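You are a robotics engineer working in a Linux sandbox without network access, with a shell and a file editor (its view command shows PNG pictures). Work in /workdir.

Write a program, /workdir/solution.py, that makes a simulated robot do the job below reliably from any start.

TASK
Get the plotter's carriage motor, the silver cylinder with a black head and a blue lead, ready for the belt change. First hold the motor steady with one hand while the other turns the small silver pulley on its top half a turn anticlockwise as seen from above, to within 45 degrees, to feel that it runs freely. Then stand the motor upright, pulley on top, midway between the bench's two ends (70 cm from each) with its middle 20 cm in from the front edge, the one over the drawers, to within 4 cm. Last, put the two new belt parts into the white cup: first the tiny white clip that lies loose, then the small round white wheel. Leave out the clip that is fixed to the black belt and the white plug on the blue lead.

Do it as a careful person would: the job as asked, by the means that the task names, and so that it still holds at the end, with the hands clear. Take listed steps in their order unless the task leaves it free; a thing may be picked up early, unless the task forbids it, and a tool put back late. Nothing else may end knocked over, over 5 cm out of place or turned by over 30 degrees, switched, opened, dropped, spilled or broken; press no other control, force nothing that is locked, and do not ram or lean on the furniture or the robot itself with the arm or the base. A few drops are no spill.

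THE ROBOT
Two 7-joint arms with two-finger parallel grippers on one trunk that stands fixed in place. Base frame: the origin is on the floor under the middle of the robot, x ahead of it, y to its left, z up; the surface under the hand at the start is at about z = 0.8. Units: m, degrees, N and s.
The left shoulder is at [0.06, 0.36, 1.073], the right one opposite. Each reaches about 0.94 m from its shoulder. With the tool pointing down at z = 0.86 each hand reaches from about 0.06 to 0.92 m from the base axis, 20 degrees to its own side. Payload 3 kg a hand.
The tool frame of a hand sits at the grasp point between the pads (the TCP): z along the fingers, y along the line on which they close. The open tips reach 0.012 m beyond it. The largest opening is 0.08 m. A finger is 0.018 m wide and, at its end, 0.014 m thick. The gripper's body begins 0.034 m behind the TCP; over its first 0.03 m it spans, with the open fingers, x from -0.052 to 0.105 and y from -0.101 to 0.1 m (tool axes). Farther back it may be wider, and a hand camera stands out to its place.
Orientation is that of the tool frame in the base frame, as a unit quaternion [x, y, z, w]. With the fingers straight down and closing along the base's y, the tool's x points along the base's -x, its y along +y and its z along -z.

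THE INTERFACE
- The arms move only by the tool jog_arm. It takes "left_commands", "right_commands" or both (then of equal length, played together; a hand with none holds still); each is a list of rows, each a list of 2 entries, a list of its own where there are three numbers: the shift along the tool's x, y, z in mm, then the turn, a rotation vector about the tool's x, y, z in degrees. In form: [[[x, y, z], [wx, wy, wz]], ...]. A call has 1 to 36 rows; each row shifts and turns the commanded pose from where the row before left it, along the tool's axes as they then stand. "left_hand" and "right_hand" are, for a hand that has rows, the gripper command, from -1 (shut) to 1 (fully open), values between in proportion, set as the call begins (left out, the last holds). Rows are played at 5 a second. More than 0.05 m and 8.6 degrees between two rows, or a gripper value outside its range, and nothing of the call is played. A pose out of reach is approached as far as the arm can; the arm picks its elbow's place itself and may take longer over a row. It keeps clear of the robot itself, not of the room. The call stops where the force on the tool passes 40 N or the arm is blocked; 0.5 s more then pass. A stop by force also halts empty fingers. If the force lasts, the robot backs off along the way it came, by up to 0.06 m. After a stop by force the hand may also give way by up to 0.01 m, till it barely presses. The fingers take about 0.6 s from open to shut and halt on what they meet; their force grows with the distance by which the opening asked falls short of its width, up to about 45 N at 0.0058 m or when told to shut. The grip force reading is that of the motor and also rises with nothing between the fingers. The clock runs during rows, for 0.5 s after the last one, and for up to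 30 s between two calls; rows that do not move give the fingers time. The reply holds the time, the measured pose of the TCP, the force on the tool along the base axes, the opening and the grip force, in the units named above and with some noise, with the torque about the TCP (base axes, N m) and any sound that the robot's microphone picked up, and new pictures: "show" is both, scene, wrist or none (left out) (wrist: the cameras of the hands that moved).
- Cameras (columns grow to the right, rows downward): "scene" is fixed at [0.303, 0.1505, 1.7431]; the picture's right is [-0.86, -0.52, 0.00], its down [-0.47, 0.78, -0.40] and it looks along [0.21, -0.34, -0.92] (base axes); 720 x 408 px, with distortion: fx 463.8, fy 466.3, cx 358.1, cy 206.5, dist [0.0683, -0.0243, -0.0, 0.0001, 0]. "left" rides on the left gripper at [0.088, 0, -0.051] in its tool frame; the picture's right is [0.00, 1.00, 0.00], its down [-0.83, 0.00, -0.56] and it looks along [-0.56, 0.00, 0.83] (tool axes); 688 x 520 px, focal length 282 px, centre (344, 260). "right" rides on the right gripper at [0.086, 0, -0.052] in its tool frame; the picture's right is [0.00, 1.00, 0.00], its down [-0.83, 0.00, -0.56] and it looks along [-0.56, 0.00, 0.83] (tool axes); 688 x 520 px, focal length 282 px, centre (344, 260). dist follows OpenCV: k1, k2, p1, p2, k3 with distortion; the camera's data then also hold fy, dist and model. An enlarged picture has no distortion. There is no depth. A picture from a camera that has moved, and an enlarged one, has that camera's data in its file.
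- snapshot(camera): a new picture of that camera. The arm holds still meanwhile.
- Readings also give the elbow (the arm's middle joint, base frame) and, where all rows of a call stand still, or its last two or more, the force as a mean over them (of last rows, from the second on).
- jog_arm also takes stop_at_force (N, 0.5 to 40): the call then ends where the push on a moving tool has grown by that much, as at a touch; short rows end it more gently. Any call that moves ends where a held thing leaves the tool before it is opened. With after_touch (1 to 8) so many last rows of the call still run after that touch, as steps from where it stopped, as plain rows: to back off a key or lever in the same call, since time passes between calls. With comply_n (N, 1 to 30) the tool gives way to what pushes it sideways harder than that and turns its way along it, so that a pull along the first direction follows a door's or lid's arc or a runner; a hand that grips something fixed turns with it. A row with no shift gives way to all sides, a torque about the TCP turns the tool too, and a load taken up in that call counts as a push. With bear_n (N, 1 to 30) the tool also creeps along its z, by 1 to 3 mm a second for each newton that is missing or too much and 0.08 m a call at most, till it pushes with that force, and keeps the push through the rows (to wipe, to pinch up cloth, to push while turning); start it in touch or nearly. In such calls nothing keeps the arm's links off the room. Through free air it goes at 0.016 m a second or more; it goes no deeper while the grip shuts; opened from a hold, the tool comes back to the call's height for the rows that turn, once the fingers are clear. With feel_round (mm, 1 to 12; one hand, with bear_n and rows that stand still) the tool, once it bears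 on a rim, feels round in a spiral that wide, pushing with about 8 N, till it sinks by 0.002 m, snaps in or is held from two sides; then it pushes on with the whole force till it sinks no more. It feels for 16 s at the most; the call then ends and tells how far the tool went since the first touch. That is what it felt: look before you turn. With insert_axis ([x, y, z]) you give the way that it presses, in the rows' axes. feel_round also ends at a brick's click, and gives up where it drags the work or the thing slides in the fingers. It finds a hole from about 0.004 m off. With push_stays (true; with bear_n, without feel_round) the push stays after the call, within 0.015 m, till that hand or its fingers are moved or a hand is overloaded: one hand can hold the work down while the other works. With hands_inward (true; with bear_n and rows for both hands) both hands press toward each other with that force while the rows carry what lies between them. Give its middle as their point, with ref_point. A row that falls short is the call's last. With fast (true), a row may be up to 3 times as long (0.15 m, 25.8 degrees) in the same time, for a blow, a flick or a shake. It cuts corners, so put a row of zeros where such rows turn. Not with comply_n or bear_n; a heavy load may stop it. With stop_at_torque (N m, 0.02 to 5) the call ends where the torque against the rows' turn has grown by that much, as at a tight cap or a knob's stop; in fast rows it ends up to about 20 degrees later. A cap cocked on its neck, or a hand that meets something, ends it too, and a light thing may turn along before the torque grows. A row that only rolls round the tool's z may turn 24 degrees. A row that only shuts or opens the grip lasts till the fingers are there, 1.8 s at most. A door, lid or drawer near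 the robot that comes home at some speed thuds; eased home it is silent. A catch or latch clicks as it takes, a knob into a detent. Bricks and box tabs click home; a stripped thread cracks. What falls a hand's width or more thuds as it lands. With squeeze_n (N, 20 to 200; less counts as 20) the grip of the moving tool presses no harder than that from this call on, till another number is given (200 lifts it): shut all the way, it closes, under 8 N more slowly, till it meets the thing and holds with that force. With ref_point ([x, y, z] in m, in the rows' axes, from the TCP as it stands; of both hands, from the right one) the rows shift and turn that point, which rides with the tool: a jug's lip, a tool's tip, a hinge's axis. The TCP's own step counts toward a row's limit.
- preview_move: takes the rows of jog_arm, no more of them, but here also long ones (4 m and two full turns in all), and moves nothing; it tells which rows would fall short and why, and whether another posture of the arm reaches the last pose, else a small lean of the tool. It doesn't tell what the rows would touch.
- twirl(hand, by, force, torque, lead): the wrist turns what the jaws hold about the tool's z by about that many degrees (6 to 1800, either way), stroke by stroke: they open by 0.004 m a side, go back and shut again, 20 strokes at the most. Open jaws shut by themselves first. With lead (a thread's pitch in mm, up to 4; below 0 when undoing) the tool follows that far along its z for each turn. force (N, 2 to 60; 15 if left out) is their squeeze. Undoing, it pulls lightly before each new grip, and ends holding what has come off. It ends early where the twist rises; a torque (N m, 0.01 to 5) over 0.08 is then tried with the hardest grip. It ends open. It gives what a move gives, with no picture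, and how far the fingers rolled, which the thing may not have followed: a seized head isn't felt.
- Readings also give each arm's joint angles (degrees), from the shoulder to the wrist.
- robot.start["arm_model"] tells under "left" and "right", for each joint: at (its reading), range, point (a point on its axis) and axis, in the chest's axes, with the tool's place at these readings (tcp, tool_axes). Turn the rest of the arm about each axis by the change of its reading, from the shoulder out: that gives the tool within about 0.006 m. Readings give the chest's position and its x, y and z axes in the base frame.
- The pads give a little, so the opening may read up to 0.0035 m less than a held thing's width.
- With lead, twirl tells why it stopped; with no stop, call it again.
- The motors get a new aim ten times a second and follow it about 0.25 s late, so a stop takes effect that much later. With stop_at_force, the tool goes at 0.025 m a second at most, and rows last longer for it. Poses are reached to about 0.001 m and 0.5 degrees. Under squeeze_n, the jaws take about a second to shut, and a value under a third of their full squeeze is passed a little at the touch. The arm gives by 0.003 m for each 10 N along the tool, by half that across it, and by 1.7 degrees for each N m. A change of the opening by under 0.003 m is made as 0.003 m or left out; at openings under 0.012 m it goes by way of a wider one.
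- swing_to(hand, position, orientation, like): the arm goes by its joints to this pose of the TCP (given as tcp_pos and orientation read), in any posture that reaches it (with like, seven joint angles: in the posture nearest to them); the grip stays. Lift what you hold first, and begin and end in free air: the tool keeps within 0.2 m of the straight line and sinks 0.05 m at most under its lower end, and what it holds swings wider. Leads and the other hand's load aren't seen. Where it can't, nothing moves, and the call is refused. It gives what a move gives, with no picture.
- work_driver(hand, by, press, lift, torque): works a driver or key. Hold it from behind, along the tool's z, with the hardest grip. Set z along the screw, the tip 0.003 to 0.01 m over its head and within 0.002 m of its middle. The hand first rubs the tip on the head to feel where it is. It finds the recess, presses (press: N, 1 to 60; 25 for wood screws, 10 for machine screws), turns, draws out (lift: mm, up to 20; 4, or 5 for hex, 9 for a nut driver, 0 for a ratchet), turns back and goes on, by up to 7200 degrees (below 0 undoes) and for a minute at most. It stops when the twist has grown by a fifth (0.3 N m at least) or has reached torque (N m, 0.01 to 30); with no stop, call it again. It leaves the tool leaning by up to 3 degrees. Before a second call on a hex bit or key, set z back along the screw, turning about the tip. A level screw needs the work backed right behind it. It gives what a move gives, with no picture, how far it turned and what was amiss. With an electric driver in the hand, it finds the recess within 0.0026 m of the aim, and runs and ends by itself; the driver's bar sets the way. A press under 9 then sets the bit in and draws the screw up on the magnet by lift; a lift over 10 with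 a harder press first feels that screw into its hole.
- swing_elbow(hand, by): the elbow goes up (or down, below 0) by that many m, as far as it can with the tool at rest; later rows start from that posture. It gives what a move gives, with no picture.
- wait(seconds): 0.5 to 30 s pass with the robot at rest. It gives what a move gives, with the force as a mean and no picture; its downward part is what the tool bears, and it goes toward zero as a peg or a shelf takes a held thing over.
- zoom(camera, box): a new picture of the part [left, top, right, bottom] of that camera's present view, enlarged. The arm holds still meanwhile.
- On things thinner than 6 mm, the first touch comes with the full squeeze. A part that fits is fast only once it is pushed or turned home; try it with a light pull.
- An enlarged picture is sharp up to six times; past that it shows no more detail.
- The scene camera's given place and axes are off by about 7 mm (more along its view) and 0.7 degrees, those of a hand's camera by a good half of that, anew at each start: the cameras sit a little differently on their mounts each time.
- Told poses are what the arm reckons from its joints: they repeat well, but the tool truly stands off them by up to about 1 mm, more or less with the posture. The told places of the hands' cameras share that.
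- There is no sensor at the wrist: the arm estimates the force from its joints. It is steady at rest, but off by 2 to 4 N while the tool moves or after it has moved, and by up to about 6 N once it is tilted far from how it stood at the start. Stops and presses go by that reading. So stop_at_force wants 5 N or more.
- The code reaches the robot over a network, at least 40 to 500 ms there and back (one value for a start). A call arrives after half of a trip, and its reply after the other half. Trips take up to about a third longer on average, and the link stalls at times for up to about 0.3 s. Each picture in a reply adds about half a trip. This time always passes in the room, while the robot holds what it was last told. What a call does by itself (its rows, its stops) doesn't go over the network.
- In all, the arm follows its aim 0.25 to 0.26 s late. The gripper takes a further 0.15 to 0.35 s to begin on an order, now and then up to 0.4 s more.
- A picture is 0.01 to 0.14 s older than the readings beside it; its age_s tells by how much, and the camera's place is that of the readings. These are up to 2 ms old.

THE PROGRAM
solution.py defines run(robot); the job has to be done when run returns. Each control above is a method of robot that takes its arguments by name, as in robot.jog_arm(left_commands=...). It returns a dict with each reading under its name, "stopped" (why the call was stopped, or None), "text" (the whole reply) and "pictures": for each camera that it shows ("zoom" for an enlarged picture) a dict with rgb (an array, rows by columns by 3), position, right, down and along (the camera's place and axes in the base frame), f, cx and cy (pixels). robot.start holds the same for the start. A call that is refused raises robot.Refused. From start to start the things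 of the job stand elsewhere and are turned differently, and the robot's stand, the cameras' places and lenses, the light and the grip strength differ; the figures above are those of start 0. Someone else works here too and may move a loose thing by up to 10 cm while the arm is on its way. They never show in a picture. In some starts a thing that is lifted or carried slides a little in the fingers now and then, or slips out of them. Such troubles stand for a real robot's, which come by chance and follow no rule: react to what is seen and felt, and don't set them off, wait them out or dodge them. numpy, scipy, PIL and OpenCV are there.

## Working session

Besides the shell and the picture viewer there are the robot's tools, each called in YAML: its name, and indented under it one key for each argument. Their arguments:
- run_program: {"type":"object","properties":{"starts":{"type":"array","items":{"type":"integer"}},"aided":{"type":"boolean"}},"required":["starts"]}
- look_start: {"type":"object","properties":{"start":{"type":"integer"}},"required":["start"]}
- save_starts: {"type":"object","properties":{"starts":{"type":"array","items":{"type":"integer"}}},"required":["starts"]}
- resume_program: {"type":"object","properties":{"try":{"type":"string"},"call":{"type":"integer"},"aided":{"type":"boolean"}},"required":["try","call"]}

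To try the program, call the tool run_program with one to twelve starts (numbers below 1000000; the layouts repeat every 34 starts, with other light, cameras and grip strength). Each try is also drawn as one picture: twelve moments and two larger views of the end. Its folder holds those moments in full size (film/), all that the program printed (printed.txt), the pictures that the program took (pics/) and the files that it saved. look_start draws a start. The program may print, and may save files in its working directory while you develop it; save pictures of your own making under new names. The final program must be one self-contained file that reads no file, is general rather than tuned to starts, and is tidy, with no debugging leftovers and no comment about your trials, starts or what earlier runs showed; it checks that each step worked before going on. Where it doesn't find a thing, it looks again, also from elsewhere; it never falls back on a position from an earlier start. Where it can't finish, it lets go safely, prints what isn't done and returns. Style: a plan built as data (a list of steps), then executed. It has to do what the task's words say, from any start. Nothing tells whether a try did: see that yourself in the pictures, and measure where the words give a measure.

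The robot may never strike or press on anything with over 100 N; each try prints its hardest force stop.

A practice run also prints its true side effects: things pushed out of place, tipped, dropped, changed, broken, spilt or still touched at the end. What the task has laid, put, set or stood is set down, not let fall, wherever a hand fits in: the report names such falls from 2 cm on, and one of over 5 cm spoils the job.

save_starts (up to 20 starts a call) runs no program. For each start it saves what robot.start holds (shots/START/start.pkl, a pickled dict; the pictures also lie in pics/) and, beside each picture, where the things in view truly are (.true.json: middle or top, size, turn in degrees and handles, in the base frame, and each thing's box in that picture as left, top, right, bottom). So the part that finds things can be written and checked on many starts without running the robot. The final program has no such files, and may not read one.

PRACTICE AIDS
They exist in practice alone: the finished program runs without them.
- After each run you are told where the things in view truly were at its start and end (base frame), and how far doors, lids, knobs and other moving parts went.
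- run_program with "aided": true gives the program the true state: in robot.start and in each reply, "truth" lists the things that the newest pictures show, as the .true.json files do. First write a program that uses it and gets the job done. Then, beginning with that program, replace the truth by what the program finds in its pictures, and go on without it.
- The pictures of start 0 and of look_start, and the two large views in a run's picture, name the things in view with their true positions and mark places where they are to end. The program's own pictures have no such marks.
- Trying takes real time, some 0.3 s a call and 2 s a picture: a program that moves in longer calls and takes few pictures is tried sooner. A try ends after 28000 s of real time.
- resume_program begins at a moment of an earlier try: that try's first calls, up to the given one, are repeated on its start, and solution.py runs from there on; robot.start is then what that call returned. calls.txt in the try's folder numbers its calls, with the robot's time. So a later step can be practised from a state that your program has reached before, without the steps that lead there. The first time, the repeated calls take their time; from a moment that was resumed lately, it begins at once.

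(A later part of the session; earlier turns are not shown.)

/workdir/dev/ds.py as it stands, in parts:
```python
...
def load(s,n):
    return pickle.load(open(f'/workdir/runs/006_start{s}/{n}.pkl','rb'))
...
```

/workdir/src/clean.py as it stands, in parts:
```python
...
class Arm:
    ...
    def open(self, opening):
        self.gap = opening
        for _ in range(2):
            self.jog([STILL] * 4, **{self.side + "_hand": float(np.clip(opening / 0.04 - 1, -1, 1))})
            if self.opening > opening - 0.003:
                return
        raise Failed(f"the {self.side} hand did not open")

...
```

run_program:
  starts: [30,31,32,33,35,37,38,52,57,62]
  aided: true

```text
start 30: the program ran to its end; ended at 444 s after 236 calls; force stops 0; side effects: none; picture: runs/013_start30/film.png
truly, at the start (base frame, m): carriage motor middle [0.698, -0.066, 0.859], turned -90.0 degrees; motor pulley middle [0.683, -0.056, 0.92], turned to -0.0 degrees (shut 0.0, open 360.0); service bench top [0.72, -0.03, 0.8], turned -90.0 degrees; spare belt clip middle [0.524, -0.329, 0.81], turned -141.0 degrees; rinsing cup middle [0.613, -0.29, 0.828], turned -87.0 degrees; spare idler pulley middle [0.606, 0.245, 0.807], turned -80.0 degrees; left mount screw middle [0.677, -0.034, 0.908], turned -90.0 degrees; rear mount screw middle [0.714, -0.042, 0.908], turned -90.0 degrees; right mount screw middle [0.69, -0.074, 0.908], turned -90.0 degrees; star screwdriver middle [0.534, -0.45, 0.813], turned -90.0 degrees; motor lead plug middle [0.542, 0.069, 0.806], turned 90.0 degrees; tension spring middle [0.736, -0.079, 0.912], turned -90.0 degrees; motor lead middle [0.661, 0.048, 0.803]; felt oiler middle [0.678, -0.505, 0.807], turned -87.0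 degrees; foam swab middle [0.598, -0.533, 0.806], turned -90.0 degrees; sponge middle [0.735, 0.25, 0.816]
truly, at the end (base frame, m): carriage motor middle [0.603, -0.036, 0.859], turned -92.0 degrees; motor pulley middle [0.589, -0.026, 0.92], turned to 178.7 degrees (shut 0.0, open 360.0); service bench top [0.72, -0.03, 0.8], turned -90.0 degrees; spare belt clip middle [0.588, -0.29, 0.815], turned -179.0 degrees; rinsing cup middle [0.612, -0.29, 0.828], turned -87.0 degrees; spare idler pulley middle [0.611, -0.29, 0.811], turned -132.0 degrees; star screwdriver middle [0.534, -0.45, 0.813], turned -90.0 degrees; foam swab middle [0.598, -0.533, 0.806], turned -90.0 degrees; steel parts dish middle [0.58, -0.65, 0.813], turned -90.0 degrees; cover screw middle [0.589, -0.628, 0.807], turned -130.0 degrees; cover screw middle [0.59, -0.669, 0.807], turned 100.0 degrees
truly, parts that move: motor pulley turns from 0 (shut) to 360 (open) degrees: -0 at the start, -0.4 to 178.8 on the way, 178.7 at the end; volts dial turns from 0 (shut) to 240 (open) degrees: 0 at the start, 0 to 0 on the way, 0 at the end; tester power switch turns from -12 (shut) to 12 (open) degrees: -12 at the start, -12 to -12 on the way, -12 at the end; middle bench drawer slides from 0 (shut) to 330 (open) mm: 0 at the start, 0 to 0 on the way, 0 at the end
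stand the motor at its place: injected motor slip
The job is done.
clock 444 calls 237 real 836

start 31: the program ran to its end; ended at 388 s after 227 calls; force stops 0; side effects: none; picture: runs/013_start31/film.png
truly, at the start (base frame, m): carriage motor middle [0.648, -0.016, 0.859], turned -90.0 degrees; motor pulley middle [0.633, -0.006, 0.92], turned to -0.0 degrees (shut 0.0, open 360.0); service bench top [0.67, 0.02, 0.8], turned -90.0 degrees; spare belt clip middle [0.723, -0.08, 0.81], turned 54.0 degrees; rinsing cup middle [0.605, -0.272, 0.828], turned 14.0 degrees; spare idler pulley middle [0.568, 0.317, 0.807], turned 53.0 degrees; motor lead plug middle [0.492, 0.119, 0.806], turned 90.0 degrees; left mount screw middle [0.627, 0.016, 0.908], turned -90.0 degrees; star screwdriver middle [0.484, -0.4, 0.813], turned -90.0 degrees; rear mount screw middle [0.664, 0.008, 0.908], turned -90.0 degrees; motor lead middle [0.611, 0.098, 0.803]; right mount screw middle [0.64, -0.024, 0.908], turned -90.0 degrees; sponge middle [0.685, 0.3, 0.816]; tension spring middle [0.686, -0.029, 0.912], turned -90.0 degrees; felt oiler middle [0.628, -0.455, 0.807], turned -87.0 degrees; foam swab middle [0.548, -0.483, 0.806], turned -90.0 degrees
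truly, at the end (base frame, m): carriage motor middle [0.548, 0.015, 0.859], turned -92.0 degrees; motor pulley middle [0.534, 0.025, 0.92], turned to 179.5 degrees (shut 0.0, open 360.0); service bench top [0.67, 0.02, 0.8], turned -90.0 degrees; spare belt clip middle [0.601, -0.288, 0.814], turned -8.0 degrees; rinsing cup middle [0.605, -0.272, 0.828], turned 14.0 degrees; spare idler pulley middle [0.618, -0.271, 0.811], turned 153.0 degrees; cover screw middle [0.52, -0.603, 0.807], turned -135.0 degrees; steel parts dish middle [0.53, -0.6, 0.813], turned -90.0 degrees; cover screw middle [0.539, -0.578, 0.807], turned -130.0 degrees; cover screw middle [0.54, -0.619, 0.807], turned 100.0 degrees; foam swab middle [0.548, -0.483, 0.806], turned -90.0 degrees; star screwdriver middle [0.484, -0.4, 0.813], turned -90.0 degrees
truly, parts that move: motor pulley turns from 0 (shut) to 360 (open) degrees: -0 at the start, -0.3 to 179.5 on the way, 179.5 at the end; volts dial turns from 0 (shut) to 240 (open) degrees: 0 at the start, 0 to 0 on the way, 0 at the end; tester power switch turns from -12 (shut) to 12 (open) degrees: -12 at the start, -12 to -12 on the way, -12 at the end; middle bench drawer slides from 0 (shut) to 330 (open) mm: 0 at the start, 0 to 0 on the way, 0 at the end; right bench drawer slides from 0 (shut) to 330 (open) mm: 0 at the start, 0 to 0 on the way, 0 at the end
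stand the motor at its place: injected motor slip
The job is done.
clock 388 calls 228 real 743

start 32: the program ran to its end; ended at 437 s after 240 calls; force stops 0; side effects: none; picture: runs/013_start32/film.png
truly, at the start (base frame, m): carriage motor middle [0.698, -0.116, 0.859], turned -90.0 degrees; motor pulley middle [0.683, -0.106, 0.92], turned to -0.0 degrees (shut 0.0, open 360.0); service bench top [0.72, -0.08, 0.8], turned -90.0 degrees; spare belt clip middle [0.539, -0.284, 0.81], turned 165.0 degrees; rinsing cup middle [0.542, -0.399, 0.828], turned 82.0 degrees; spare idler pulley middle [0.618, 0.214, 0.807], turned 174.0 degrees; motor lead plug middle [0.542, 0.019, 0.806], turned 90.0 degrees; left mount screw middle [0.677, -0.084, 0.908], turned -90.0 degrees; rear mount screw middle [0.714, -0.092, 0.908], turned -90.0 degrees; motor lead middle [0.661, -0.002, 0.803]; sponge middle [0.735, 0.2, 0.816]; tension spring middle [0.736, -0.129, 0.912], turned -90.0 degrees; star screwdriver middle [0.534, -0.5, 0.813], turned -90.0 degrees; foam swab middle [0.598, -0.583, 0.806], turned -90.0 degrees; volts dial middle [0.894, 0.205, 0.861], turned to 0.0 degrees (shut 0.0, open 240.0); felt oiler middle [0.678, -0.555, 0.807], turned -87.0 degrees
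truly, at the end (base frame, m): carriage motor middle [0.604, -0.084, 0.859], turned -92.0 degrees; motor pulley middle [0.59, -0.074, 0.92], turned to 179.1 degrees (shut 0.0, open 360.0); service bench top [0.72, -0.08, 0.8], turned -90.0 degrees; spare belt clip middle [0.544, -0.387, 0.814], turned 170.0 degrees; rinsing cup middle [0.542, -0.399, 0.828], turned 82.0 degrees; spare idler pulley middle [0.534, -0.416, 0.811], turned -162.0 degrees; star screwdriver middle [0.534, -0.5, 0.813], turned -90.0 degrees; foam swab middle [0.598, -0.583, 0.806], turned -90.0 degrees; cover screw middle [0.57, -0.703, 0.807], turned -135.0 degrees; cover screw middle [0.589, -0.678, 0.807], turned -130.0 degrees; steel parts dish middle [0.58, -0.7, 0.813], turned -90.0 degrees; cover screw middle [0.59, -0.719, 0.807], turned 100.0 degrees
truly, parts that move: motor pulley turns from 0 (shut) to 360 (open) degrees: -0 at the start, -0 to 179.1 on the way, 179.1 at the end; volts dial turns from 0 (shut) to 240 (open) degrees: 0 at the start, 0 to 0 on the way, 0 at the end; middle bench drawer slides from 0 (shut) to 330 (open) mm: 0 at the start, 0 to 0 on the way, 0 at the end; left bench drawer slides from 0 (shut) to 330 (open) mm: 0 at the start, 0 to 0 on the way, 0 at the end; tester power switch turns from -12 (shut) to 12 (open) degrees: -12 at the start, -12 to -12 on the way, -12 at the end; right bench drawer slides from 0 (shut) to 330 (open) mm: 0 at the start, 0 to 0 on the way, 0 at the end
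stand the motor at its place: injected motor slip
put the wheel into the cup: the fingers did not close on the wheel
The job is done.
clock 437 calls 241 real 823

start 33: the program ran to its end; ended at 472 s after 239 calls; force stops 0; side effects: none; picture: runs/013_start33/film.png
truly, at the start (base frame, m): carriage motor middle [0.698, -0.066, 0.859], turned -90.0 degrees; motor pulley middle [0.683, -0.056, 0.92], turned to -0.0 degrees (shut 0.0, open 360.0); service bench top [0.72, -0.03, 0.8], turned -90.0 degrees; spare belt clip middle [0.818, -0.203, 0.81], turned -102.0 degrees; rinsing cup middle [0.68, -0.3, 0.828], turned -157.0 degrees; spare idler pulley middle [0.605, 0.28, 0.807], turned -25.0 degrees; sponge middle [0.735, 0.25, 0.816]; left mount screw middle [0.677, -0.034, 0.908], turned -90.0 degrees; motor lead plug middle [0.542, 0.069, 0.806], turned 90.0 degrees; rear mount screw middle [0.714, -0.042, 0.908], turned -90.0 degrees; motor lead middle [0.661, 0.048, 0.803]; volts dial middle [0.894, 0.255, 0.861], turned to 0.0 degrees (shut 0.0, open 240.0); tester power switch middle [0.889, 0.311, 0.855], turned to -12.0 degrees (shut -12.0, open 12.0); star screwdriver middle [0.534, -0.45, 0.813], turned -90.0 degrees; tension spring middle [0.736, -0.079, 0.912], turned -90.0 degrees; motor tester middle [0.915, 0.25, 0.829], turned -90.0 degrees
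truly, at the end (base frame, m): carriage motor middle [0.616, -0.038, 0.859], turned -77.0 degrees; motor pulley middle [0.6, -0.032, 0.92], turned to 179.0 degrees (shut 0.0, open 360.0); service bench top [0.72, -0.03, 0.8], turned -90.0 degrees; spare belt clip middle [0.692, -0.296, 0.814], turned -75.0 degrees; rinsing cup middle [0.68, -0.3, 0.828], turned -157.0 degrees; spare idler pulley middle [0.682, -0.322, 0.814], turned 156.0 degrees; star screwdriver middle [0.534, -0.45, 0.813], turned -90.0 degrees; cover screw middle [0.57, -0.653, 0.807], turned -135.0 degrees; foam swab middle [0.598, -0.533, 0.806], turned -90.0 degrees; steel parts dish middle [0.58, -0.65, 0.813], turned -90.0 degrees
truly, parts that move: motor pulley turns from 0 (shut) to 360 (open) degrees: -0 at the start, -0.1 to 179.1 on the way, 179 at the end; volts dial turns from 0 (shut) to 240 (open) degrees: 0 at the start, 0 to 0 on the way, 0 at the end; tester power switch turns from -12 (shut) to 12 (open) degrees: -12 at the start, -12 to -12 on the way, -12 at the end; middle bench drawer slides from 0 (shut) to 330 (open) mm: 0 at the start, 0 to 0 on the way, 0 at the end; left bench drawer slides from 0 (shut) to 330 (open) mm: 0 at the start, 0 to 0 on the way, 0 at the end
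stand the motor at its place: injected motor slip
put the wheel into the cup: the wheel is no longer where it was
The job is done.
clock 472 calls 240 real 880

start 35: the program ran to its end; ended at 537 s after 257 calls; force stops 0; side effects: none; picture: runs/013_start35/film.png
truly, at the start (base frame, m): carriage motor middle [0.647, -0.066, 0.859], turned -90.0 degrees; motor pulley middle [0.633, -0.056, 0.92], turned to -0.0 degrees (shut 0.0, open 360.0); service bench top [0.67, -0.03, 0.8], turned -90.0 degrees; spare belt clip middle [0.575, -0.162, 0.81], turned -97.0 degrees; rinsing cup middle [0.725, -0.2, 0.828], turned -80.0 degrees; spare idler pulley middle [0.537, 0.197, 0.807], turned -104.0 degrees; left mount screw middle [0.627, -0.034, 0.908], turned -90.0 degrees; rear mount screw middle [0.664, -0.042, 0.908], turned -90.0 degrees; right mount screw middle [0.64, -0.074, 0.908], turned -90.0 degrees; tension spring middle [0.686, -0.08, 0.912], turned -90.0 degrees; motor lead plug middle [0.492, 0.069, 0.806], turned 90.0 degrees; star screwdriver middle [0.484, -0.45, 0.813], turned -90.0 degrees; motor lead middle [0.611, 0.048, 0.803]; sponge middle [0.685, 0.25, 0.816]; felt oiler middle [0.628, -0.505, 0.807], turned -87.0 degrees; foam swab middle [0.547, -0.533, 0.806], turned -90.0 degrees
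truly, at the end (base frame, m): carriage motor middle [0.547, -0.042, 0.859], turned -91.0 degrees; motor pulley middle [0.533, -0.032, 0.92], turned to 179.7 degrees (shut 0.0, open 360.0); service bench top [0.67, -0.03, 0.8], turned -90.0 degrees; spare belt clip middle [0.73, -0.21, 0.814], turned -61.0 degrees; rinsing cup middle [0.724, -0.199, 0.828], turned -82.0 degrees; spare idler pulley middle [0.723, -0.186, 0.811], turned 142.0 degrees; star screwdriver middle [0.484, -0.45, 0.813], turned -90.0 degrees; cover screw middle [0.52, -0.653, 0.807], turned -135.0 degrees; foam swab middle [0.547, -0.533, 0.806], turned -90.0 degrees; steel parts dish middle [0.53, -0.65, 0.813], turned -90.0 degrees; cover screw middle [0.539, -0.628, 0.807], turned -130.0 degrees; cover screw middle [0.54, -0.669, 0.807], turned 100.0 degrees; felt oiler middle [0.628, -0.505, 0.807], turned -87.0 degrees
truly, parts that move: motor pulley turns from 0 (shut) to 360 (open) degrees: -0 at the start, -0.3 to 179.7 on the way, 179.7 at the end; volts dial turns from 0 (shut) to 240 (open) degrees: 0 at the start, 0 to 0 on the way, 0 at the end; tester power switch turns from -12 (shut) to 12 (open) degrees: -12 at the start, -12 to -12 on the way, -12 at the end; middle bench drawer slides from 0 (shut) to 330 (open) mm: 0 at the start, 0 to 0 on the way, 0 at the end; left bench drawer slides from 0 (shut) to 330 (open) mm: 0 at the start, 0 to 0 on the way, 0 at the end
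stand the motor at its place: injected motor slip
put the clip into the cup: stopped in row 9 (right hand): the held thing left the tool; the commanded pose is now the measured one
The job is done.
clock 536 calls 258 real 905

start 37: the program ran to its end; ended at 501 s after 258 calls; force stops 0; side effects: none; picture: runs/013_start37/film.png
truly, at the start (base frame, m): carriage motor middle [0.698, -0.016, 0.859], turned -90.0 degrees; motor pulley middle [0.683, -0.006, 0.92], turned to -0.0 degrees (shut 0.0, open 360.0); service bench top [0.72, 0.02, 0.8], turned -90.0 degrees; spare belt clip middle [0.556, -0.278, 0.81], turned -82.0 degrees; rinsing cup middle [0.667, -0.294, 0.828], turned 41.0 degrees; spare idler pulley middle [0.583, 0.233, 0.807], turned -67.0 degrees; left mount screw middle [0.677, 0.016, 0.908], turned -90.0 degrees; rear mount screw middle [0.714, 0.008, 0.908], turned -90.0 degrees; star screwdriver middle [0.534, -0.4, 0.813], turned -90.0 degrees; sponge middle [0.735, 0.3, 0.816]; right mount screw middle [0.69, -0.024, 0.908], turned -90.0 degrees; motor lead middle [0.661, 0.098, 0.803]; motor lead plug middle [0.542, 0.119, 0.806], turned 90.0 degrees; tension spring middle [0.736, -0.029, 0.912], turned -90.0 degrees; felt oiler middle [0.678, -0.455, 0.807], turned -87.0 degrees; foam swab middle [0.598, -0.483, 0.806], turned -90.0 degrees
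truly, at the end (base frame, m): carriage motor middle [0.614, 0.019, 0.859], turned -80.0 degrees; motor pulley middle [0.598, 0.027, 0.92], turned to 175.6 degrees (shut 0.0, open 360.0); service bench top [0.72, 0.02, 0.8], turned -90.0 degrees; spare belt clip middle [0.652, -0.294, 0.814], turned -90.0 degrees; rinsing cup middle [0.667, -0.294, 0.828], turned 41.0 degrees; spare idler pulley middle [0.676, -0.29, 0.811], turned -123.0 degrees; steel parts dish middle [0.58, -0.6, 0.813], turned -90.0 degrees; cover screw middle [0.589, -0.578, 0.807], turned -130.0 degrees; foam swab middle [0.598, -0.483, 0.806], turned -90.0 degrees; star screwdriver middle [0.534, -0.4, 0.813], turned -90.0 degrees
truly, parts that move: motor pulley turns from 0 (shut) to 360 (open) degrees: -0 at the start, -0.8 to 176 on the way, 175.6 at the end; volts dial turns from 0 (shut) to 240 (open) degrees: 0 at the start, 0 to 0 on the way, 0 at the end; tester power switch turns from -12 (shut) to 12 (open) degrees: -12 at the start, -12 to -12 on the way, -12 at the end; middle bench drawer slides from 0 (shut) to 330 (open) mm: 0 at the start, 0 to 0 on the way, 0 at the end; right bench drawer slides from 0 (shut) to 330 (open) mm: 0 at the start, 0 to 0 on the way, 0 at the end
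stand the motor at its place: injected motor slip
put the wheel into the cup: the wheel is no longer where it was
The job is done.
clock 501 calls 259 real 946

start 38: the program ran to its end; ended at 396 s after 215 calls; force stops 0; side effects: none; picture: runs/013_start38/film.png
truly, at the start (base frame, m): carriage motor middle [0.647, -0.116, 0.859], turned -90.0 degrees; motor pulley middle [0.633, -0.106, 0.92], turned to -0.0 degrees (shut 0.0, open 360.0); service bench top [0.67, -0.08, 0.8], turned -90.0 degrees; spare belt clip middle [0.763, -0.283, 0.81], turned 134.0 degrees; rinsing cup middle [0.522, -0.305, 0.828], turned -114.0 degrees; spare idler pulley middle [0.562, 0.083, 0.807], turned -40.0 degrees; motor lead plug middle [0.492, 0.019, 0.806], turned 90.0 degrees; left mount screw middle [0.627, -0.084, 0.908], turned -90.0 degrees; tension spring middle [0.686, -0.13, 0.912], turned -90.0 degrees; motor lead middle [0.611, -0.002, 0.803]; star screwdriver middle [0.484, -0.5, 0.813], turned -90.0 degrees; sponge middle [0.685, 0.2, 0.816]; middle bench drawer middle [0.51, -0.08, 0.691], slid to 0.0 (shut 0.0, open 0.33); felt oiler middle [0.628, -0.555, 0.807], turned -87.0 degrees; foam swab middle [0.547, -0.583, 0.806], turned -90.0 degrees
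truly, at the end (base frame, m): carriage motor middle [0.55, -0.09, 0.859], turned -92.0 degrees; motor pulley middle [0.536, -0.079, 0.92], turned to 173.9 degrees (shut 0.0, open 360.0); service bench top [0.67, -0.08, 0.8], turned -90.0 degrees; spare belt clip middle [0.507, -0.319, 0.814], turned 130.0 degrees; rinsing cup middle [0.523, -0.307, 0.828], turned -115.0 degrees; spare idler pulley middle [0.541, -0.308, 0.811], turned -99.0 degrees; star screwdriver middle [0.484, -0.5, 0.813], turned -90.0 degrees; foam swab middle [0.547, -0.583, 0.806], turned -90.0 degrees; cover screw middle [0.52, -0.703, 0.807], turned -135.0 degrees; cover screw middle [0.539, -0.678, 0.807], turned -130.0 degrees; steel parts dish middle [0.53, -0.7, 0.813], turned -90.0 degrees; cover screw middle [0.54, -0.719, 0.807], turned 100.0 degrees; felt oiler middle [0.628, -0.555, 0.807], turned -87.0 degrees
truly, parts that move: motor pulley turns from 0 (shut) to 360 (open) degrees: -0 at the start, -0.5 to 173.9 on the way, 173.9 at the end; middle bench drawer slides from 0 (shut) to 330 (open) mm: 0 at the start, 0 to 0 on the way, 0 at the end; tester power switch turns from -12 (shut) to 12 (open) degrees: -12 at the start, -12 to -12 on the way, -12 at the end; volts dial turns from 0 (shut) to 240 (open) degrees: 0 at the start, 0 to 0 on the way, 0 at the end
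stand the motor at its place: injected motor slip
The job is done.
clock 396 calls 216 real 795

start 52: the program ran to its end; ended at 375 s after 216 calls; force stops 0; side effects: none; picture: runs/013_start52/film.png
truly, at the start (base frame, m): carriage motor middle [0.598, -0.016, 0.859], turned -90.0 degrees; motor pulley middle [0.583, -0.006, 0.92], turned to -0.0 degrees (shut 0.0, open 360.0); service bench top [0.62, 0.02, 0.8], turned -90.0 degrees; spare belt clip middle [0.706, -0.037, 0.81], turned -69.0 degrees; rinsing cup middle [0.452, -0.257, 0.828], turned 26.0 degrees; spare idler pulley middle [0.503, 0.294, 0.807], turned -29.0 degrees; tension spring middle [0.636, -0.029, 0.912], turned -90.0 degrees; right mount screw middle [0.59, -0.024, 0.908], turned -90.0 degrees; sponge middle [0.635, 0.3, 0.816]; left mount screw middle [0.577, 0.016, 0.908], turned -90.0 degrees; rear mount screw middle [0.614, 0.008, 0.908], turned -90.0 degrees; volts dial middle [0.794, 0.305, 0.861], turned to 0.0 degrees (shut 0.0, open 240.0); tester power switch middle [0.789, 0.361, 0.855], turned to -12.0 degrees (shut -12.0, open 12.0); motor lead middle [0.561, 0.098, 0.803]; motor tester middle [0.815, 0.3, 0.829], turned -90.0 degrees; motor lead plug middle [0.442, 0.119, 0.806], turned 90.0 degrees
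truly, at the end (base frame, m): carriage motor middle [0.502, 0.016, 0.859], turned -88.0 degrees; motor pulley middle [0.488, 0.025, 0.92], turned to 180.0 degrees (shut 0.0, open 360.0); service bench top [0.62, 0.02, 0.8], turned -90.0 degrees; spare belt clip middle [0.437, -0.255, 0.814], turned -89.0 degrees; rinsing cup middle [0.451, -0.256, 0.828], turned 25.0 degrees; spare idler pulley middle [0.457, -0.256, 0.811], turned -75.0 degrees; cover screw middle [0.47, -0.603, 0.807], turned -135.0 degrees; steel parts dish middle [0.48, -0.6, 0.813], turned -90.0 degrees; cover screw middle [0.489, -0.578, 0.807], turned -130.0 degrees; cover screw middle [0.49, -0.619, 0.807], turned 100.0 degrees; foam swab middle [0.498, -0.483, 0.806], turned -90.0 degrees; star screwdriver middle [0.434, -0.4, 0.813], turned -90.0 degrees; felt oiler middle [0.578, -0.455, 0.807], turned -87.0 degrees
truly, parts that move: motor pulley turns from 0 (shut) to 360 (open) degrees: -0 at the start, -0.3 to 180 on the way, 180 at the end; volts dial turns from 0 (shut) to 240 (open) degrees: 0 at the start, 0 to 0 on the way, 0 at the end; tester power switch turns from -12 (shut) to 12 (open) degrees: -12 at the start, -12 to -12 on the way, -12 at the end; middle bench drawer slides from 0 (shut) to 330 (open) mm: 0 at the start, 0 to 0 on the way, 0 at the end; right bench drawer slides from 0 (shut) to 330 (open) mm: 0 at the start, 0 to 0 on the way, 0 at the end; left bench drawer slides from 0 (shut) to 330 (open) mm: 0 at the start, 0 to 0 on the way, 0 at the end
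stand the motor at its place: injected motor slip
The job is done.
clock 375 calls 217 real 731

start 57: the program ran to its end; ended at 408 s after 215 calls; force stops 0; side effects: none; picture: runs/013_start57/film.png
truly, at the start (base frame, m): carriage motor middle [0.648, -0.016, 0.859], turned -90.0 degrees; motor pulley middle [0.633, -0.006, 0.92], turned to -0.0 degrees (shut 0.0, open 360.0); service bench top [0.67, 0.02, 0.8], turned -90.0 degrees; spare belt clip middle [0.763, -0.106, 0.81], turned -28.0 degrees; rinsing cup middle [0.564, -0.265, 0.828], turned 139.0 degrees; spare idler pulley middle [0.551, 0.118, 0.807], turned -2.0 degrees; sponge middle [0.685, 0.3, 0.816]; left mount screw middle [0.627, 0.016, 0.908], turned -90.0 degrees; star screwdriver middle [0.484, -0.4, 0.813], turned -90.0 degrees; rear mount screw middle [0.664, 0.008, 0.908], turned -90.0 degrees; right mount screw middle [0.64, -0.024, 0.908], turned -90.0 degrees; tension spring middle [0.686, -0.029, 0.912], turned -90.0 degrees; motor lead plug middle [0.492, 0.119, 0.806], turned 90.0 degrees; motor lead middle [0.61, 0.097, 0.803]; felt oiler middle [0.628, -0.455, 0.807], turned -87.0 degrees; volts dial middle [0.844, 0.305, 0.861], turned to 0.0 degrees (shut 0.0, open 240.0)
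truly, at the end (base frame, m): carriage motor middle [0.547, 0.016, 0.859], turned -90.0 degrees; motor pulley middle [0.533, 0.026, 0.92], turned to 176.4 degrees (shut 0.0, open 360.0); service bench top [0.67, 0.02, 0.8], turned -90.0 degrees; spare belt clip middle [0.573, -0.263, 0.814], turned -105.0 degrees; rinsing cup middle [0.564, -0.265, 0.828], turned 139.0 degrees; spare idler pulley middle [0.56, -0.278, 0.811], turned -27.0 degrees; cover screw middle [0.52, -0.603, 0.807], turned -135.0 degrees; steel parts dish middle [0.53, -0.6, 0.813], turned -90.0 degrees; cover screw middle [0.539, -0.578, 0.807], turned -130.0 degrees; cover screw middle [0.54, -0.619, 0.807], turned 100.0 degrees; foam swab middle [0.548, -0.483, 0.806], turned -90.0 degrees; star screwdriver middle [0.484, -0.4, 0.813], turned -90.0 degrees
truly, parts that move: motor pulley turns from 0 (shut) to 360 (open) degrees: -0 at the start, -1.3 to 176.4 on the way, 176.4 at the end; volts dial turns from 0 (shut) to 240 (open) degrees: 0 at the start, 0 to 0 on the way, 0 at the end; tester power switch turns from -12 (shut) to 12 (open) degrees: -12 at the start, -12 to -12 on the way, -12 at the end; middle bench drawer slides from 0 (shut) to 330 (open) mm: 0 at the start, 0 to 0 on the way, 0 at the end; right bench drawer slides from 0 (shut) to 330 (open) mm: 0 at the start, 0 to 0 on the way, 0 at the end
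stand the motor at its place: injected motor slip
The job is done.
clock 408 calls 216 real 795

start 62: the program ran to its end; ended at 609 s after 311 calls; force stops 0; side effects: none; picture: runs/013_start62/film.png
truly, at the start (base frame, m): carriage motor middle [0.677, -0.079, 0.859], turned -103.0 degrees; motor pulley middle [0.665, -0.066, 0.92], turned to -0.0 degrees (shut 0.0, open 360.0); service bench top [0.72, -0.03, 0.8], turned -90.0 degrees; spare belt clip middle [0.584, -0.156, 0.81], turned 4.0 degrees; rinsing cup middle [0.744, -0.337, 0.828], turned 108.0 degrees; spare idler pulley middle [0.6, 0.284, 0.807], turned 109.0 degrees; right mount screw middle [0.668, -0.085, 0.908], turned -103.0 degrees; motor lead plug middle [0.557, 0.088, 0.806], turned 77.0 degrees; tension spring middle [0.711, -0.101, 0.912], turned -103.0 degrees; star screwdriver middle [0.534, -0.45, 0.813], turned -90.0 degrees; left mount screw middle [0.664, -0.043, 0.908], turned -103.0 degrees; rear mount screw middle [0.698, -0.06, 0.908], turned -103.0 degrees; sponge middle [0.735, 0.25, 0.816]; motor lead middle [0.668, 0.04, 0.803]; felt oiler middle [0.678, -0.505, 0.807], turned -87.0 degrees; foam swab middle [0.597, -0.533, 0.806], turned -90.0 degrees
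truly, at the end (base frame, m): carriage motor middle [0.6, -0.039, 0.859], turned -105.0 degrees; motor pulley middle [0.588, -0.025, 0.92], turned to 179.2 degrees (shut 0.0, open 360.0); service bench top [0.72, -0.03, 0.8], turned -90.0 degrees; spare belt clip middle [0.744, -0.326, 0.814], turned -9.0 degrees; rinsing cup middle [0.744, -0.337, 0.828], turned 108.0 degrees; spare idler pulley middle [0.728, -0.35, 0.814], turned -169.0 degrees; star screwdriver middle [0.534, -0.45, 0.813], turned -90.0 degrees; cover screw middle [0.57, -0.653, 0.807], turned -135.0 degrees; foam swab middle [0.597, -0.533, 0.806], turned -90.0 degrees; steel parts dish middle [0.58, -0.65, 0.813], turned -90.0 degrees; cover screw middle [0.589, -0.628, 0.807], turned -130.0 degrees; cover screw middle [0.59, -0.669, 0.807], turned 100.0 degrees
truly, parts that move: motor pulley turns from 0 (shut) to 360 (open) degrees: -0 at the start, -0.1 to 179.2 on the way, 179.2 at the end; volts dial turns from 0 (shut) to 240 (open) degrees: 0 at the start, 0 to 0 on the way, 0 at the end; tester power switch turns from -12 (shut) to 12 (open) degrees: -12 at the start, -12 to -12 on the way, -12 at the end; middle bench drawer slides from 0 (shut) to 330 (open) mm: 0 at the start, 0 to 0 on the way, 0 at the end
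hold the motor steady: the motor is no longer where it was
hold the motor steady: the motor is no longer where it was
hold the motor steady: the motor is no longer where it was
hold the motor steady: the motor is no longer where it was
hold the motor steady: the motor is no longer where it was
stand the motor at its place: injected motor slip
The job is done.
clock 608 calls 312 real 1095
```

```bash
cd /workdir/runs && grep -v "preview" 013_start62/log.txt | cut -c1-190 | head -60 | tail -52; for s in 33 37; do echo == $s; grep -v "preview" 013_start$s/log.txt | sed -n '/motor_spot/,/survey/p' | cut -c1-190 | head -30; done
```

```text
[35 53s] open left 0.0800 -> None at P(0.348,0.547,1.149,f0,p0) w 0.0800 F [-0.5, -0.2, -0.6]
[36 60s] swing left P(0.633,-0.003,1.000,f-244,p-75) (5,20,30,125,130,42,20) -> None at P(0.633,-0.003,1.000,f-244,p-75) w 0.0800 F [0.3, -0.9, 0.1]
[38 60s] find _ T(0.6639,-0.0667,346,s0.82) 0.0160 -> T(0.6639,-0.0637,346,s0.82) 
[40 62s] find _ T(0.6639,-0.0667,346,s0.82) 0.0200 -> T(0.6579,-0.0577,346,s0.80) 
[41 64s] open right 0.0800 -> None at P(0.349,-0.549,1.150,f-0,p-0) w 0.0800 F [0.8, -0.8, -1.3]
[42 66s] open left 0.0800 -> None at P(0.632,-0.002,0.873,f-244,p-75) w 0.0800 F [-0.5, -0.9, 2.2]
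[43 68s] let_go _ -> None 
[44 72s] swing left P(0.350,0.550,1.150,f0,p0) (12.0000,-9.7000,5.4000,121.4000,1.0000,68.3000,17.0000) -> None at P(0.350,0.550,1.150,f0,p0) w 0.0800 F [0.9, -1.7, -0.3]
[47 77s] find _ T(0.6639,-0.0667,346,s0.82) 0.1300 <72> -> T(0.6639,-0.0667,346,s0.82) 
[47 77s] locate _ motor _ T(0.6639,-0.0667,346,s0.82) <72> -> (T(0.6639,-0.0667,346,s0.82),right,_) 
[50 89s] open left 0.0800 -> None at P(0.350,0.550,1.150,f0,p0) w 0.0800 F [-1.9, 0.2, 0.0]
[51 95s] swing left P(0.633,-0.003,1.000,f-244,p-75) (5,20,30,125,130,42,20) -> None at P(0.633,-0.004,1.000,f-244,p-75) w 0.0800 F [0.0, -0.1, 1.0]
[53 95s] find _ T(0.6639,-0.0667,346,s0.82) 0.0160 -> T(0.6639,-0.0637,346,s0.82) 
[55 98s] find _ T(0.6639,-0.0667,346,s0.82) 0.0200 -> T(0.6579,-0.0577,346,s0.79) 
[56 100s] open right 0.0800 -> None at P(0.351,-0.549,1.149,f0,p-0) w 0.0800 F [1.0, 1.6, -1.6]
[57 101s] open left 0.0800 -> None at P(0.632,-0.002,0.873,f-244,p-75) w 0.0800 F [-0.5, -0.5, 0.1]
[58 104s] let_go _ -> None 
[59 108s] swing left P(0.350,0.550,1.150,f0,p0) (12.0000,-9.7000,5.4000,121.4000,1.0000,68.3000,17.0000) -> None at P(0.350,0.550,1.150,f-0,p0) w 0.0800 F [0.2, -0.7, -0.3]
[62 112s] find _ T(0.6639,-0.0667,346,s0.82) 0.1300 <72> -> T(0.6639,-0.0667,346,s0.82) 
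[62 112s] locate _ motor _ T(0.6639,-0.0667,346,s0.82) <72> -> (T(0.6639,-0.0667,346,s0.82),right,_) 
[65 123s] open left 0.0800 -> None at P(0.350,0.550,1.150,f-0,p0) w 0.0800 F [-0.5, 0.6, -0.8]
[66 129s] swing left P(0.633,-0.003,1.000,f-244,p-75) (5,20,30,125,130,42,20) -> None at P(0.633,-0.003,1.000,f-244,p-75) w 0.0800 F [-0.1, -0.9, 0.6]
[68 129s] find _ T(0.6639,-0.0667,346,s0.82) 0.0160 -> T(0.6639,-0.0637,346,s0.82) 
[70 132s] find _ T(0.6639,-0.0667,346,s0.82) 0.0200 -> T(0.6579,-0.0577,346,s0.79) 
[71 135s] open right 0.0800 -> None at P(0.351,-0.549,1.151,f-0,p-0) w 0.0800 F [2.3, -0.8, -1.7]
[72 136s] open left 0.0800 -> None at P(0.633,-0.002,0.873,f-244,p-75) w 0.0800 F [-0.4, -0.7, 0.9]
[73 139s] let_go _ -> None 
[74 143s] swing left P(0.350,0.550,1.150,f0,p0) (12.0000,-9.7000,5.4000,121.4000,1.0000,68.3000,17.0000) -> None at P(0.349,0.550,1.150,f0,p0) w 0.0800 F [1.0, -0.7, -0.5]
[77 146s] find _ T(0.6639,-0.0667,346,s0.82) 0.1300 <72> -> T(0.6639,-0.0667,346,s0.82) 
[77 146s] locate _ motor _ T(0.6639,-0.0667,346,s0.82) <72> -> (T(0.6639,-0.0667,346,s0.82),right,_) 
[80 157s] open left 0.0800 -> None at P(0.350,0.549,1.150,f0,p0) w 0.0800 F [0.0, 0.3, -0.7]
[81 164s] swing left P(0.633,-0.003,1.000,f-244,p-75) (5,20,30,125,130,42,20) -> None at P(0.632,-0.003,1.000,f-244,p-75) w 0.0800 F [-0.8, -0.5, 1.2]
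[83 164s] find _ T(0.6639,-0.0667,346,s0.82) 0.0160 -> T(0.6639,-0.0637,346,s0.82) 
[85 166s] find _ T(0.6639,-0.0667,346,s0.82) 0.0200 -> T(0.6579,-0.0577,346,s0.79) 
[86 168s] open right 0.0800 -> None at P(0.351,-0.553,1.145,f0,p0) w 0.0800 F [2.1, 0.8, -1.5]
[87 170s] open left 0.0800 -> None at P(0.633,-0.002,0.873,f-244,p-75) w 0.0800 F [-1.5, -0.9, 1.4]
[88 172s] let_go _ -> None 
[89 176s] swing left P(0.350,0.550,1.150,f0,p0) (12.0000,-9.7000,5.4000,121.4000,1.0000,68.3000,17.0000) -> None at P(0.350,0.550,1.150,f0,p-0) w 0.0800 F [0.6, -0.8, 1.0]
[92 181s] find _ T(0.6639,-0.0667,346,s0.82) 0.1300 <72> -> T(0.6639,-0.0667,346,s0.82) 
[92 181s] locate _ motor _ T(0.6639,-0.0667,346,s0.82) <72> -> (T(0.6639,-0.0667,346,s0.82),right,_) 
[95 192s] open left 0.0800 -> None at P(0.350,0.550,1.150,f0,p-0) w 0.0800 F [-0.6, -0.4, -0.3]
[96 198s] swing left P(0.633,-0.003,1.000,f-244,p-75) (5,20,30,125,130,42,20) -> None at P(0.632,-0.004,1.000,f-244,p-75) w 0.0800 F [-0.2, 0.5, 1.8]
[98 198s] find _ T(0.6639,-0.0667,346,s0.82) 0.0160 -> T(0.6639,-0.0637,346,s0.82) 
[100 201s] find _ T(0.6639,-0.0667,346,s0.82) 0.0200 -> T(0.6589,-0.0577,346,s0.80) 
[101 203s] open right 0.0800 -> None at P(0.350,-0.548,1.149,f0,p0) w 0.0800 F [1.8, -0.9, -0.7]
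[102 204s] open left 0.0800 -> None at P(0.633,-0.001,0.873,f-244,p-75) w 0.0800 F [-1.0, -1.4, 0.6]
[103 207s] let_go _ -> None 
[104 211s] swing left P(0.350,0.550,1.150,f0,p0) (12.0000,-9.7000,5.4000,121.4000,1.0000,68.3000,17.0000) -> None at P(0.350,0.550,1.150,f-0,p-0) w 0.0800 F [-0.6, -1.1, 1.0]
[107 215s] find _ T(0.6639,-0.0667,346,s0.82) 0.1300 <72> -> T(0.6649,-0.0667,346,s0.82) 
[107 215s] locate _ motor _ T(0.6639,-0.0667,346,s0.82) <72> -> (T(0.6649,-0.0667,346,s0.82),right,_) 
[110 226s] open left 0.0800 -> None at P(0.350,0.550,1.150,f0,p-0) w 0.0800 F [-0.8, 0.6, -0.7]
[111 233s] swing left P(0.634,-0.003,1.000,f-244,p-75) (5,20,30,125,130,42,20) -> None at P(0.633,-0.003,1.000,f-244,p-75) w 0.0800 F [-0.8, -0.4, 1.8]
== 33
[73 137s] motor_spot _ -> [ 0.5865 -0.031 ] 
[74 139s]    TRUTH carriage motor [0.66, -0.055, 0.866] -90.0 0 moved 39
[75 140s]    TRUTH carriage motor [0.66, -0.058, 0.859] -92.0 0 moved 8
[75 140s] INJECTED motor 3 6 P(0.644,-0.042,0.864,f-244,p-75)
[76 142s] open right 0.0320 -> None at P(0.351,-0.552,1.149,f0,p0) w 0.0314 F [1.3, 0.6, -0.9]
[77 144s] creep left P(0.644,-0.042,0.854,f-244,p-75) -> False at P(0.644,-0.043,0.855,f-244,p-75) w 0.0603 F [-3.7, 1.5, 2.3]
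[78 146s] open left 0.0800 -> None at P(0.644,-0.043,0.855,f-244,p-75) w 0.0799 F [-3.8, 1.5, 2.4]
[79 149s] set_down _ left [ 0.644  -0.0424  0.8633] -> None 
[79 149s] let_go _ -> None 
[80 153s] swing left P(0.350,0.550,1.150,f0,p0) (8.5000,0.2000,2.4000,110.7000,0.0000,69.1000,10.8000) -> None at P(0.350,0.550,1.150,f0,p0) w 0.0799 F [-1.2, -0.2, -0.2]
[83 158s] find _ T(0.6820,-0.0570,0,s0.52) 0.1300 <72> -> T(0.6470,-0.0490,358,s0.82) 
[86 166s] find _ T(0.6470,-0.0490,358,s0.82) 0.1300 <72> -> T(0.6460,-0.0480,356,s0.83) 
[86 166s] locate _ motor _ T(0.6820,-0.0570,0,s0.52) <72> -> (T(0.6460,-0.0480,356,s0.83),right,_) 
[89 173s] find _ T(0.6460,-0.0480,356,s0.83) 0.1300 <72> -> T(0.6460,-0.0480,356,s0.83) 
[89 173s] locate _ motor _ T(0.6460,-0.0480,356,s0.83) <72> -> (T(0.6460,-0.0480,356,s0.83),right,_) 
[92 185s] open left 0.0800 -> None at P(0.350,0.550,1.150,f0,p0) w 0.0799 F [-1.3, 0.1, -0.5]
[93 191s] swing left P(0.615,0.015,1.000,f-244,p-75) (5,20,30,125,130,42,20) -> None at P(0.615,0.015,1.001,f-244,p-75) w 0.0799 F [-4.8, 1.2, 0.8]
[95 191s] find _ T(0.6460,-0.0480,356,s0.83) 0.0160 -> T(0.6470,-0.0460,356,s0.83) 
[97 195s] find _ T(0.6460,-0.0480,356,s0.83) 0.0200 -> T(0.6470,-0.0420,356,s0.79) 
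[98 199s] creep left P(0.645,-0.044,0.855,f-244,p-75) -> False at P(0.645,-0.044,0.854,f-244,p-75) w 0.0799 F [-4.0, 3.4, 0.7]
[99 199s] find _ T(0.6460,-0.0480,356,s0.83) 0.0200 -> T(0.6480,-0.0460,356,s0.58) 
[100 203s] shut left 40 -> 0.0474 at P(0.645,-0.044,0.855,f-244,p-75) w 0.0474 F [-4.1, 3.3, 0.1]
[100 203s] motor_spot _ -> [ 0.5868 -0.0306] 
[101 206s]    TRUTH carriage motor [0.607, -0.043, 0.859] -76.0 0 moved 56
[101 206s]    TRUTH motor lead plug [0.525, 0.075, 0.806] 102.0 90 moved 17
[101 206s] carry _ left [5 P(0.645,-0.044,0.863,f-244,p-75)..P(0.586,-0.027,0.863,f-244,p-75)] -> None top 0.863 w 0.0474 at P(0.586,-0.027,0.864,f-244,p-75)
[102 207s] STOP stopped in row 3 (left hand): the force on the tool changed by as much as was asked; the commanded pose now li
[102 207s] creep left P(0.586,-0.027,0.854,f-244,p-75) -> True at P(0.586,-0.026,0.864,f-244,p-75) w 0.0474 F [-1.2, 0.7, -2.7]
[103 209s]    TRUTH carriage motor [0.616, -0.038, 0.859] -77.0 0 moved 10
[103 209s] open left 0.0800 -> None at P(0.586,-0.026,0.864,f-244,p-75) w 0.0799 F [-2.5, -0.2, 0.3]
== 37
[76 146s] motor_spot _ -> [0.5865 0.0242] 
[77 148s]    TRUTH carriage motor [0.665, -0.005, 0.867] -90.0 0 moved 36
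[78 150s]    TRUTH carriage motor [0.666, -0.008, 0.859] -92.0 0 moved 9
[78 150s] INJECTED motor 3 7 P(0.649,0.008,0.863,f-244,p-75)
[79 151s] open right 0.0320 -> None at P(0.350,-0.550,1.152,f0,p-0) w 0.0318 F [-2.1, 1.0, -0.9]
[80 153s] creep left P(0.650,0.008,0.854,f-244,p-75) -> False at P(0.649,0.008,0.855,f-244,p-75) w 0.0602 F [-2.8, -2.0, -0.2]
[81 155s] open left 0.0800 -> None at P(0.649,0.008,0.855,f-244,p-75) w 0.0800 F [-2.8, -2.0, -0.3]
[82 158s] set_down _ left [0.6501 0.008  0.8631] -> None 
[82 158s] let_go _ -> None 
[83 162s] swing left P(0.350,0.550,1.150,f0,p0) (9.3000,8.4000,5.5000,107.4000,-0.9000,64.2000,15.1000) -> None at P(0.349,0.551,1.151,f0,p-0) w 0.0800 F [0.4, -0.9, 0.4]
[86 166s] find _ T(0.6831,-0.0087,362,s0.47) 0.1300 <72> -> T(0.6531,0.0023,716,s0.75) 
[89 174s] find _ T(0.6531,0.0023,716,s0.75) 0.1300 <72> -> T(0.6521,0.0023,716,s0.79) 
[89 174s] locate _ motor _ T(0.6831,-0.0087,362,s0.47) <72> -> (T(0.6521,0.0023,716,s0.79),right,_) 
[92 182s] find _ T(0.6521,0.0023,716,s0.79) 0.1300 <72> -> T(0.6521,0.0023,716,s0.79) 
[92 182s] locate _ motor _ T(0.6521,0.0023,716,s0.79) <72> -> (T(0.6521,0.0023,716,s0.79),right,_) 
[95 194s] open left 0.0800 -> None at P(0.350,0.550,1.150,f0,p-0) w 0.0800 F [0.3, 0.1, 0.6]
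[96 200s] swing left P(0.621,0.066,1.000,f-244,p-75) (5,20,30,125,130,42,20) -> None at P(0.622,0.066,1.000,f-244,p-75) w 0.0800 F [-3.7, -1.9, 0.2]
[98 200s] find _ T(0.6521,0.0023,716,s0.79) 0.0160 -> T(0.6521,0.0043,716,s0.83) 
[100 203s] find _ T(0.6521,0.0023,716,s0.79) 0.0200 -> T(0.6491,0.0103,716,s0.82) 
[101 207s] creep left P(0.651,0.006,0.855,f-244,p-75) -> False at P(0.650,0.006,0.855,f-244,p-75) w 0.0800 F [-3.8, -0.9, 0.4]
[102 207s] find _ T(0.6521,0.0023,716,s0.79) 0.0200 -> T(0.6521,0.0033,716,s0.56) 
[103 211s] shut left 40 -> 0.0475 at P(0.650,0.006,0.856,f-244,p-75) w 0.0475 F [-3.2, -0.9, 0.4]
[103 211s] motor_spot _ -> [0.5869 0.0249] 
[104 213s]    TRUTH carriage motor [0.603, 0.016, 0.859] -82.0 0 moved 67
[104 213s]    TRUTH motor lead plug [0.527, 0.124, 0.806] 104.0 90 moved 16
[104 213s] carry _ left [5 P(0.651,0.006,0.864,f-244,p-75)..P(0.586,0.029,0.864,f-244,p-75)] -> None top 0.864 w 0.0478 at P(0.585,0.029,0.866,f-244,p-75)
[105 215s] STOP stopped in row 3 (left hand): the force on the tool changed by as much as was asked; the commanded pose now li
[105 215s] creep left P(0.586,0.029,0.855,f-244,p-75) -> True at P(0.585,0.030,0.866,f-244,p-75) w 0.0478 F [-3.3, -0.9, -3.1]
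[106 217s]    TRUTH carriage motor [0.614, 0.019, 0.859] -80.0 0 moved 12
[106 217s] open left 0.0800 -> None at P(0.585,0.029,0.866,f-244,p-75) w 0.0798 F [-3.6, -1.1, 0.8]
```

```bash
cd /workdir/dev && cat > q9.py <<'EOF'
import re,glob,pickle,numpy as np,collections
R=collections.defaultdict(list)
for f in sorted(glob.glob('/workdir/runs/01[0-9]_*/log.txt')+glob.glob('/workdir/runs/0[2-9]*_*/log.txt')):
    L=None; k=0
    for l in open(f):
        m=re.match(r'\[(\d+) \d+s\] find _ T\(([-\d.]+),([-\d.]+),[-\d]+,s[-\d.]+\) (0.0160|0.0200|0.0180|0.0240|0.0300|0.0270|0.1200) -> T\(([-\d.]+),([-\d.]+),[-\d]+,s([-\d.]+)\)',l)
        if not m: continue
        L=L or pickle.load(open(f[:-3]+'pkl','rb'))
        i=int(m[1]); a=np.array([m[2],m[3]],float); b=np.array([m[5],m[6]],float); s=float(m[7])
        p=list(L[i][2]['pictures'].values())[0]; eye=np.array(p['position'])
        kind={'0.0160':'m1','0.0200':'m2' if np.linalg.norm(eye[:2]-a)>0.06 else 'm3','0.0180':'part','0.1200':'cup'}[m[4]]
        h=0.8+{'m':0.104,'p':0.01,'c':0.055}[kind[0]]
        ray=np.r_[a,h]-eye; ray/=np.linalg.norm(ray); d=np.r_[b-a,0]; perp=np.linalg.norm(d-ray*(d@ray))
        R[kind].append((np.linalg.norm(d)*1e3,perp*1e3,s,f.split('/')[3],i))
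for k,v in R.items():
    a=np.array([x[:3] for x in v]); print(k,len(v),'dist',np.percentile(a[:,0],[50,90,97]).round(1),'perp',np.percentile(a[:,1],[50,90,97]).round(1),'score',np.percentile(a[:,2],[3,10,50]).round(2))
    print('   far',[(round(x[0],1),round(x[1],1),x[2],x[3][1:],x[4]) for x in sorted(v,key=lambda x:-x[1])[:9]])
    print('   low',[(round(x[0],1),x[2],x[3][1:],x[4]) for x in sorted(v,key=lambda x:x[2])[:9]])
EOF
python3 q9.py | sed 's/np.float64//g'
```

```text
m1 49 dist [3.2 4.4 5.1] perp [3.  4.1 5. ] score [0.77 0.8  0.82]
   far [((5.7), (5.6), 0.81, '12_start28', 38), ((5.1), (5.1), 0.79, '10_start24', 38), ((5.0), (4.9), 0.84, '10_start20', 38), ((5.0), (4.9), 0.8, '12_start11', 38), ((5.1), (4.7), 0.83, '12_start15', 38), ((4.1), (3.9), 0.84, '13_start38', 95), ((4.1), (3.9), 0.84, '13_start38', 38), ((4.1), (3.9), 0.83, '12_start21', 41), ((4.0), (3.9), 0.81, '12_start26', 38)]
   low [((1.0), 0.76, '10_start16', 38), ((4.0), 0.76, '10_start29', 38), ((4.0), 0.79, '10_start2', 38), ((5.1), 0.79, '10_start24', 38), ((5.0), 0.8, '12_start11', 38), ((1.0), 0.8, '13_start52', 38), ((4.2), 0.81, '10_start12', 38), ((2.8), 0.81, '12_start10', 41), ((1.4), 0.81, '12_start17', 38)]
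m2 49 dist [ 6.  10.1 10.8] perp [4.2 5.8 6. ] score [0.71 0.78 0.81]
   far [((7.1), (6.8), 0.82, '10_start24', 40), ((10.8), (6.0), 0.79, '13_start62', 70), ((10.8), (6.0), 0.79, '13_start62', 85), ((10.8), (6.0), 0.8, '13_start62', 40), ((10.8), (5.9), 0.79, '13_start62', 55), ((5.8), (5.8), 0.84, '10_start20', 40), ((8.1), (5.7), 0.81, '13_start57', 97), ((8.1), (5.6), 0.8, '12_start27', 40), ((10.0), (5.6), 0.8, '13_start62', 115)]
   low [((9.8), 0.69, '10_start29', 40), ((3.6), 0.69, '10_start5', 40), ((1.0), 0.74, '10_start16', 40), ((3.0), 0.77, '13_start52', 97), ((2.2), 0.78, '10_start9', 40), ((5.8), 0.78, '12_start10', 43), ((8.5), 0.79, '10_start12', 40), ((6.7), 0.79, '12_start22', 40), ((6.1), 0.79, '13_start33', 97)]
m3 44 dist [3.1 4.5 5.3] perp [2.8 4.4 5. ] score [0.48 0.49 0.55]
   far [((5.8), (5.3), 0.59, '12_start21', 45), ((5.4), (5.0), 0.61, '10_start8', 42), ((5.1), (4.9), 0.55, '12_start26', 42), ((5.0), (4.5), 0.55, '10_start14', 42), ((4.5), (4.5), 0.58, '12_start28', 42), ((4.5), (4.1), 0.54, '12_start11', 42), ((4.5), (4.1), 0.64, '13_start38', 99), ((4.5), (3.8), 0.61, '13_start31', 99), ((4.5), (3.8), 0.59, '10_start9', 42)]
   low [((3.2), 0.43, '10_start5', 42), ((2.2), 0.48, '10_start20', 42), ((1.4), 0.48, '10_start24', 42), ((2.8), 0.49, '10_start29', 42), ((2.8), 0.49, '12_start27', 42), ((2.0), 0.5, '10_start12', 42), ((1.0), 0.5, '12_start10', 45), ((4.0), 0.51, '12_start15', 42), ((2.2), 0.51, '13_start32', 42)]
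part 164 dist [2.1 4.  9.8] perp [1.8 3.7 7.6] score [0.27 0.54 0.83]
   far [((23.8), (22.6), -0.0, '13_start33', 194), ((23.6), (19.5), 0.0, '10_start20', 149), ((23.6), (19.4), -0.0, '12_start17', 147), ((23.6), (19.0), 0.0, '11_start41', 210), ((18.8), (16.6), 0.01, '13_start37', 220), ((7.9), (6.5), 0.61, '12_start11', 118), ((8.6), (6.1), 0.49, '10_start23', 118), ((6.5), (5.4), 0.64, '11_start41', 125), ((5.3), (4.3), 0.64, '13_start38', 145)]
   low [((23.6), 0.0, '10_start20', 149), ((23.6), 0.0, '11_start41', 210), ((23.6), -0.0, '12_start17', 147), ((23.8), -0.0, '13_start33', 194), ((18.8), 0.01, '13_start37', 220), ((0.5), 0.3, '12_start21', 168), ((3.2), 0.42, '13_start35', 145), ((3.2), 0.45, '13_start30', 145), ((8.6), 0.49, '10_start23', 118)]
cup 62 dist [2.  3.2 4.2] perp [1.6 2.9 4.2] score [0.56 0.61 0.69]
   far [((63.7), (39.0), 0.23, '10_start29', 123), ((4.2), (4.2), 0.64, '12_start11', 197), ((4.2), (4.2), 0.77, '13_start30', 222), ((4.0), (3.5), 0.62, '10_start12', 155), ((3.6), (3.1), 0.63, '10_start29', 160), ((3.2), (3.0), 0.68, '10_start12', 123), ((3.2), (2.9), 0.73, '12_start21', 222), ((3.2), (2.7), 0.67, '12_start25', 165), ((4.1), (2.7), 0.67, '12_start22', 238)]
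   low [((63.7), 0.23, '10_start29', 123), ((2.0), 0.47, '13_start37', 173), ((0.0), 0.58, '10_start20', 123), ((1.4), 0.58, '13_start33', 225), ((2.8), 0.59, '13_start30', 170), ((2.0), 0.61, '10_start6', 123), ((1.0), 0.61, '13_start32', 226), ((2.2), 0.61, '13_start52', 170), ((2.0), 0.61, '13_start62', 297)]
```

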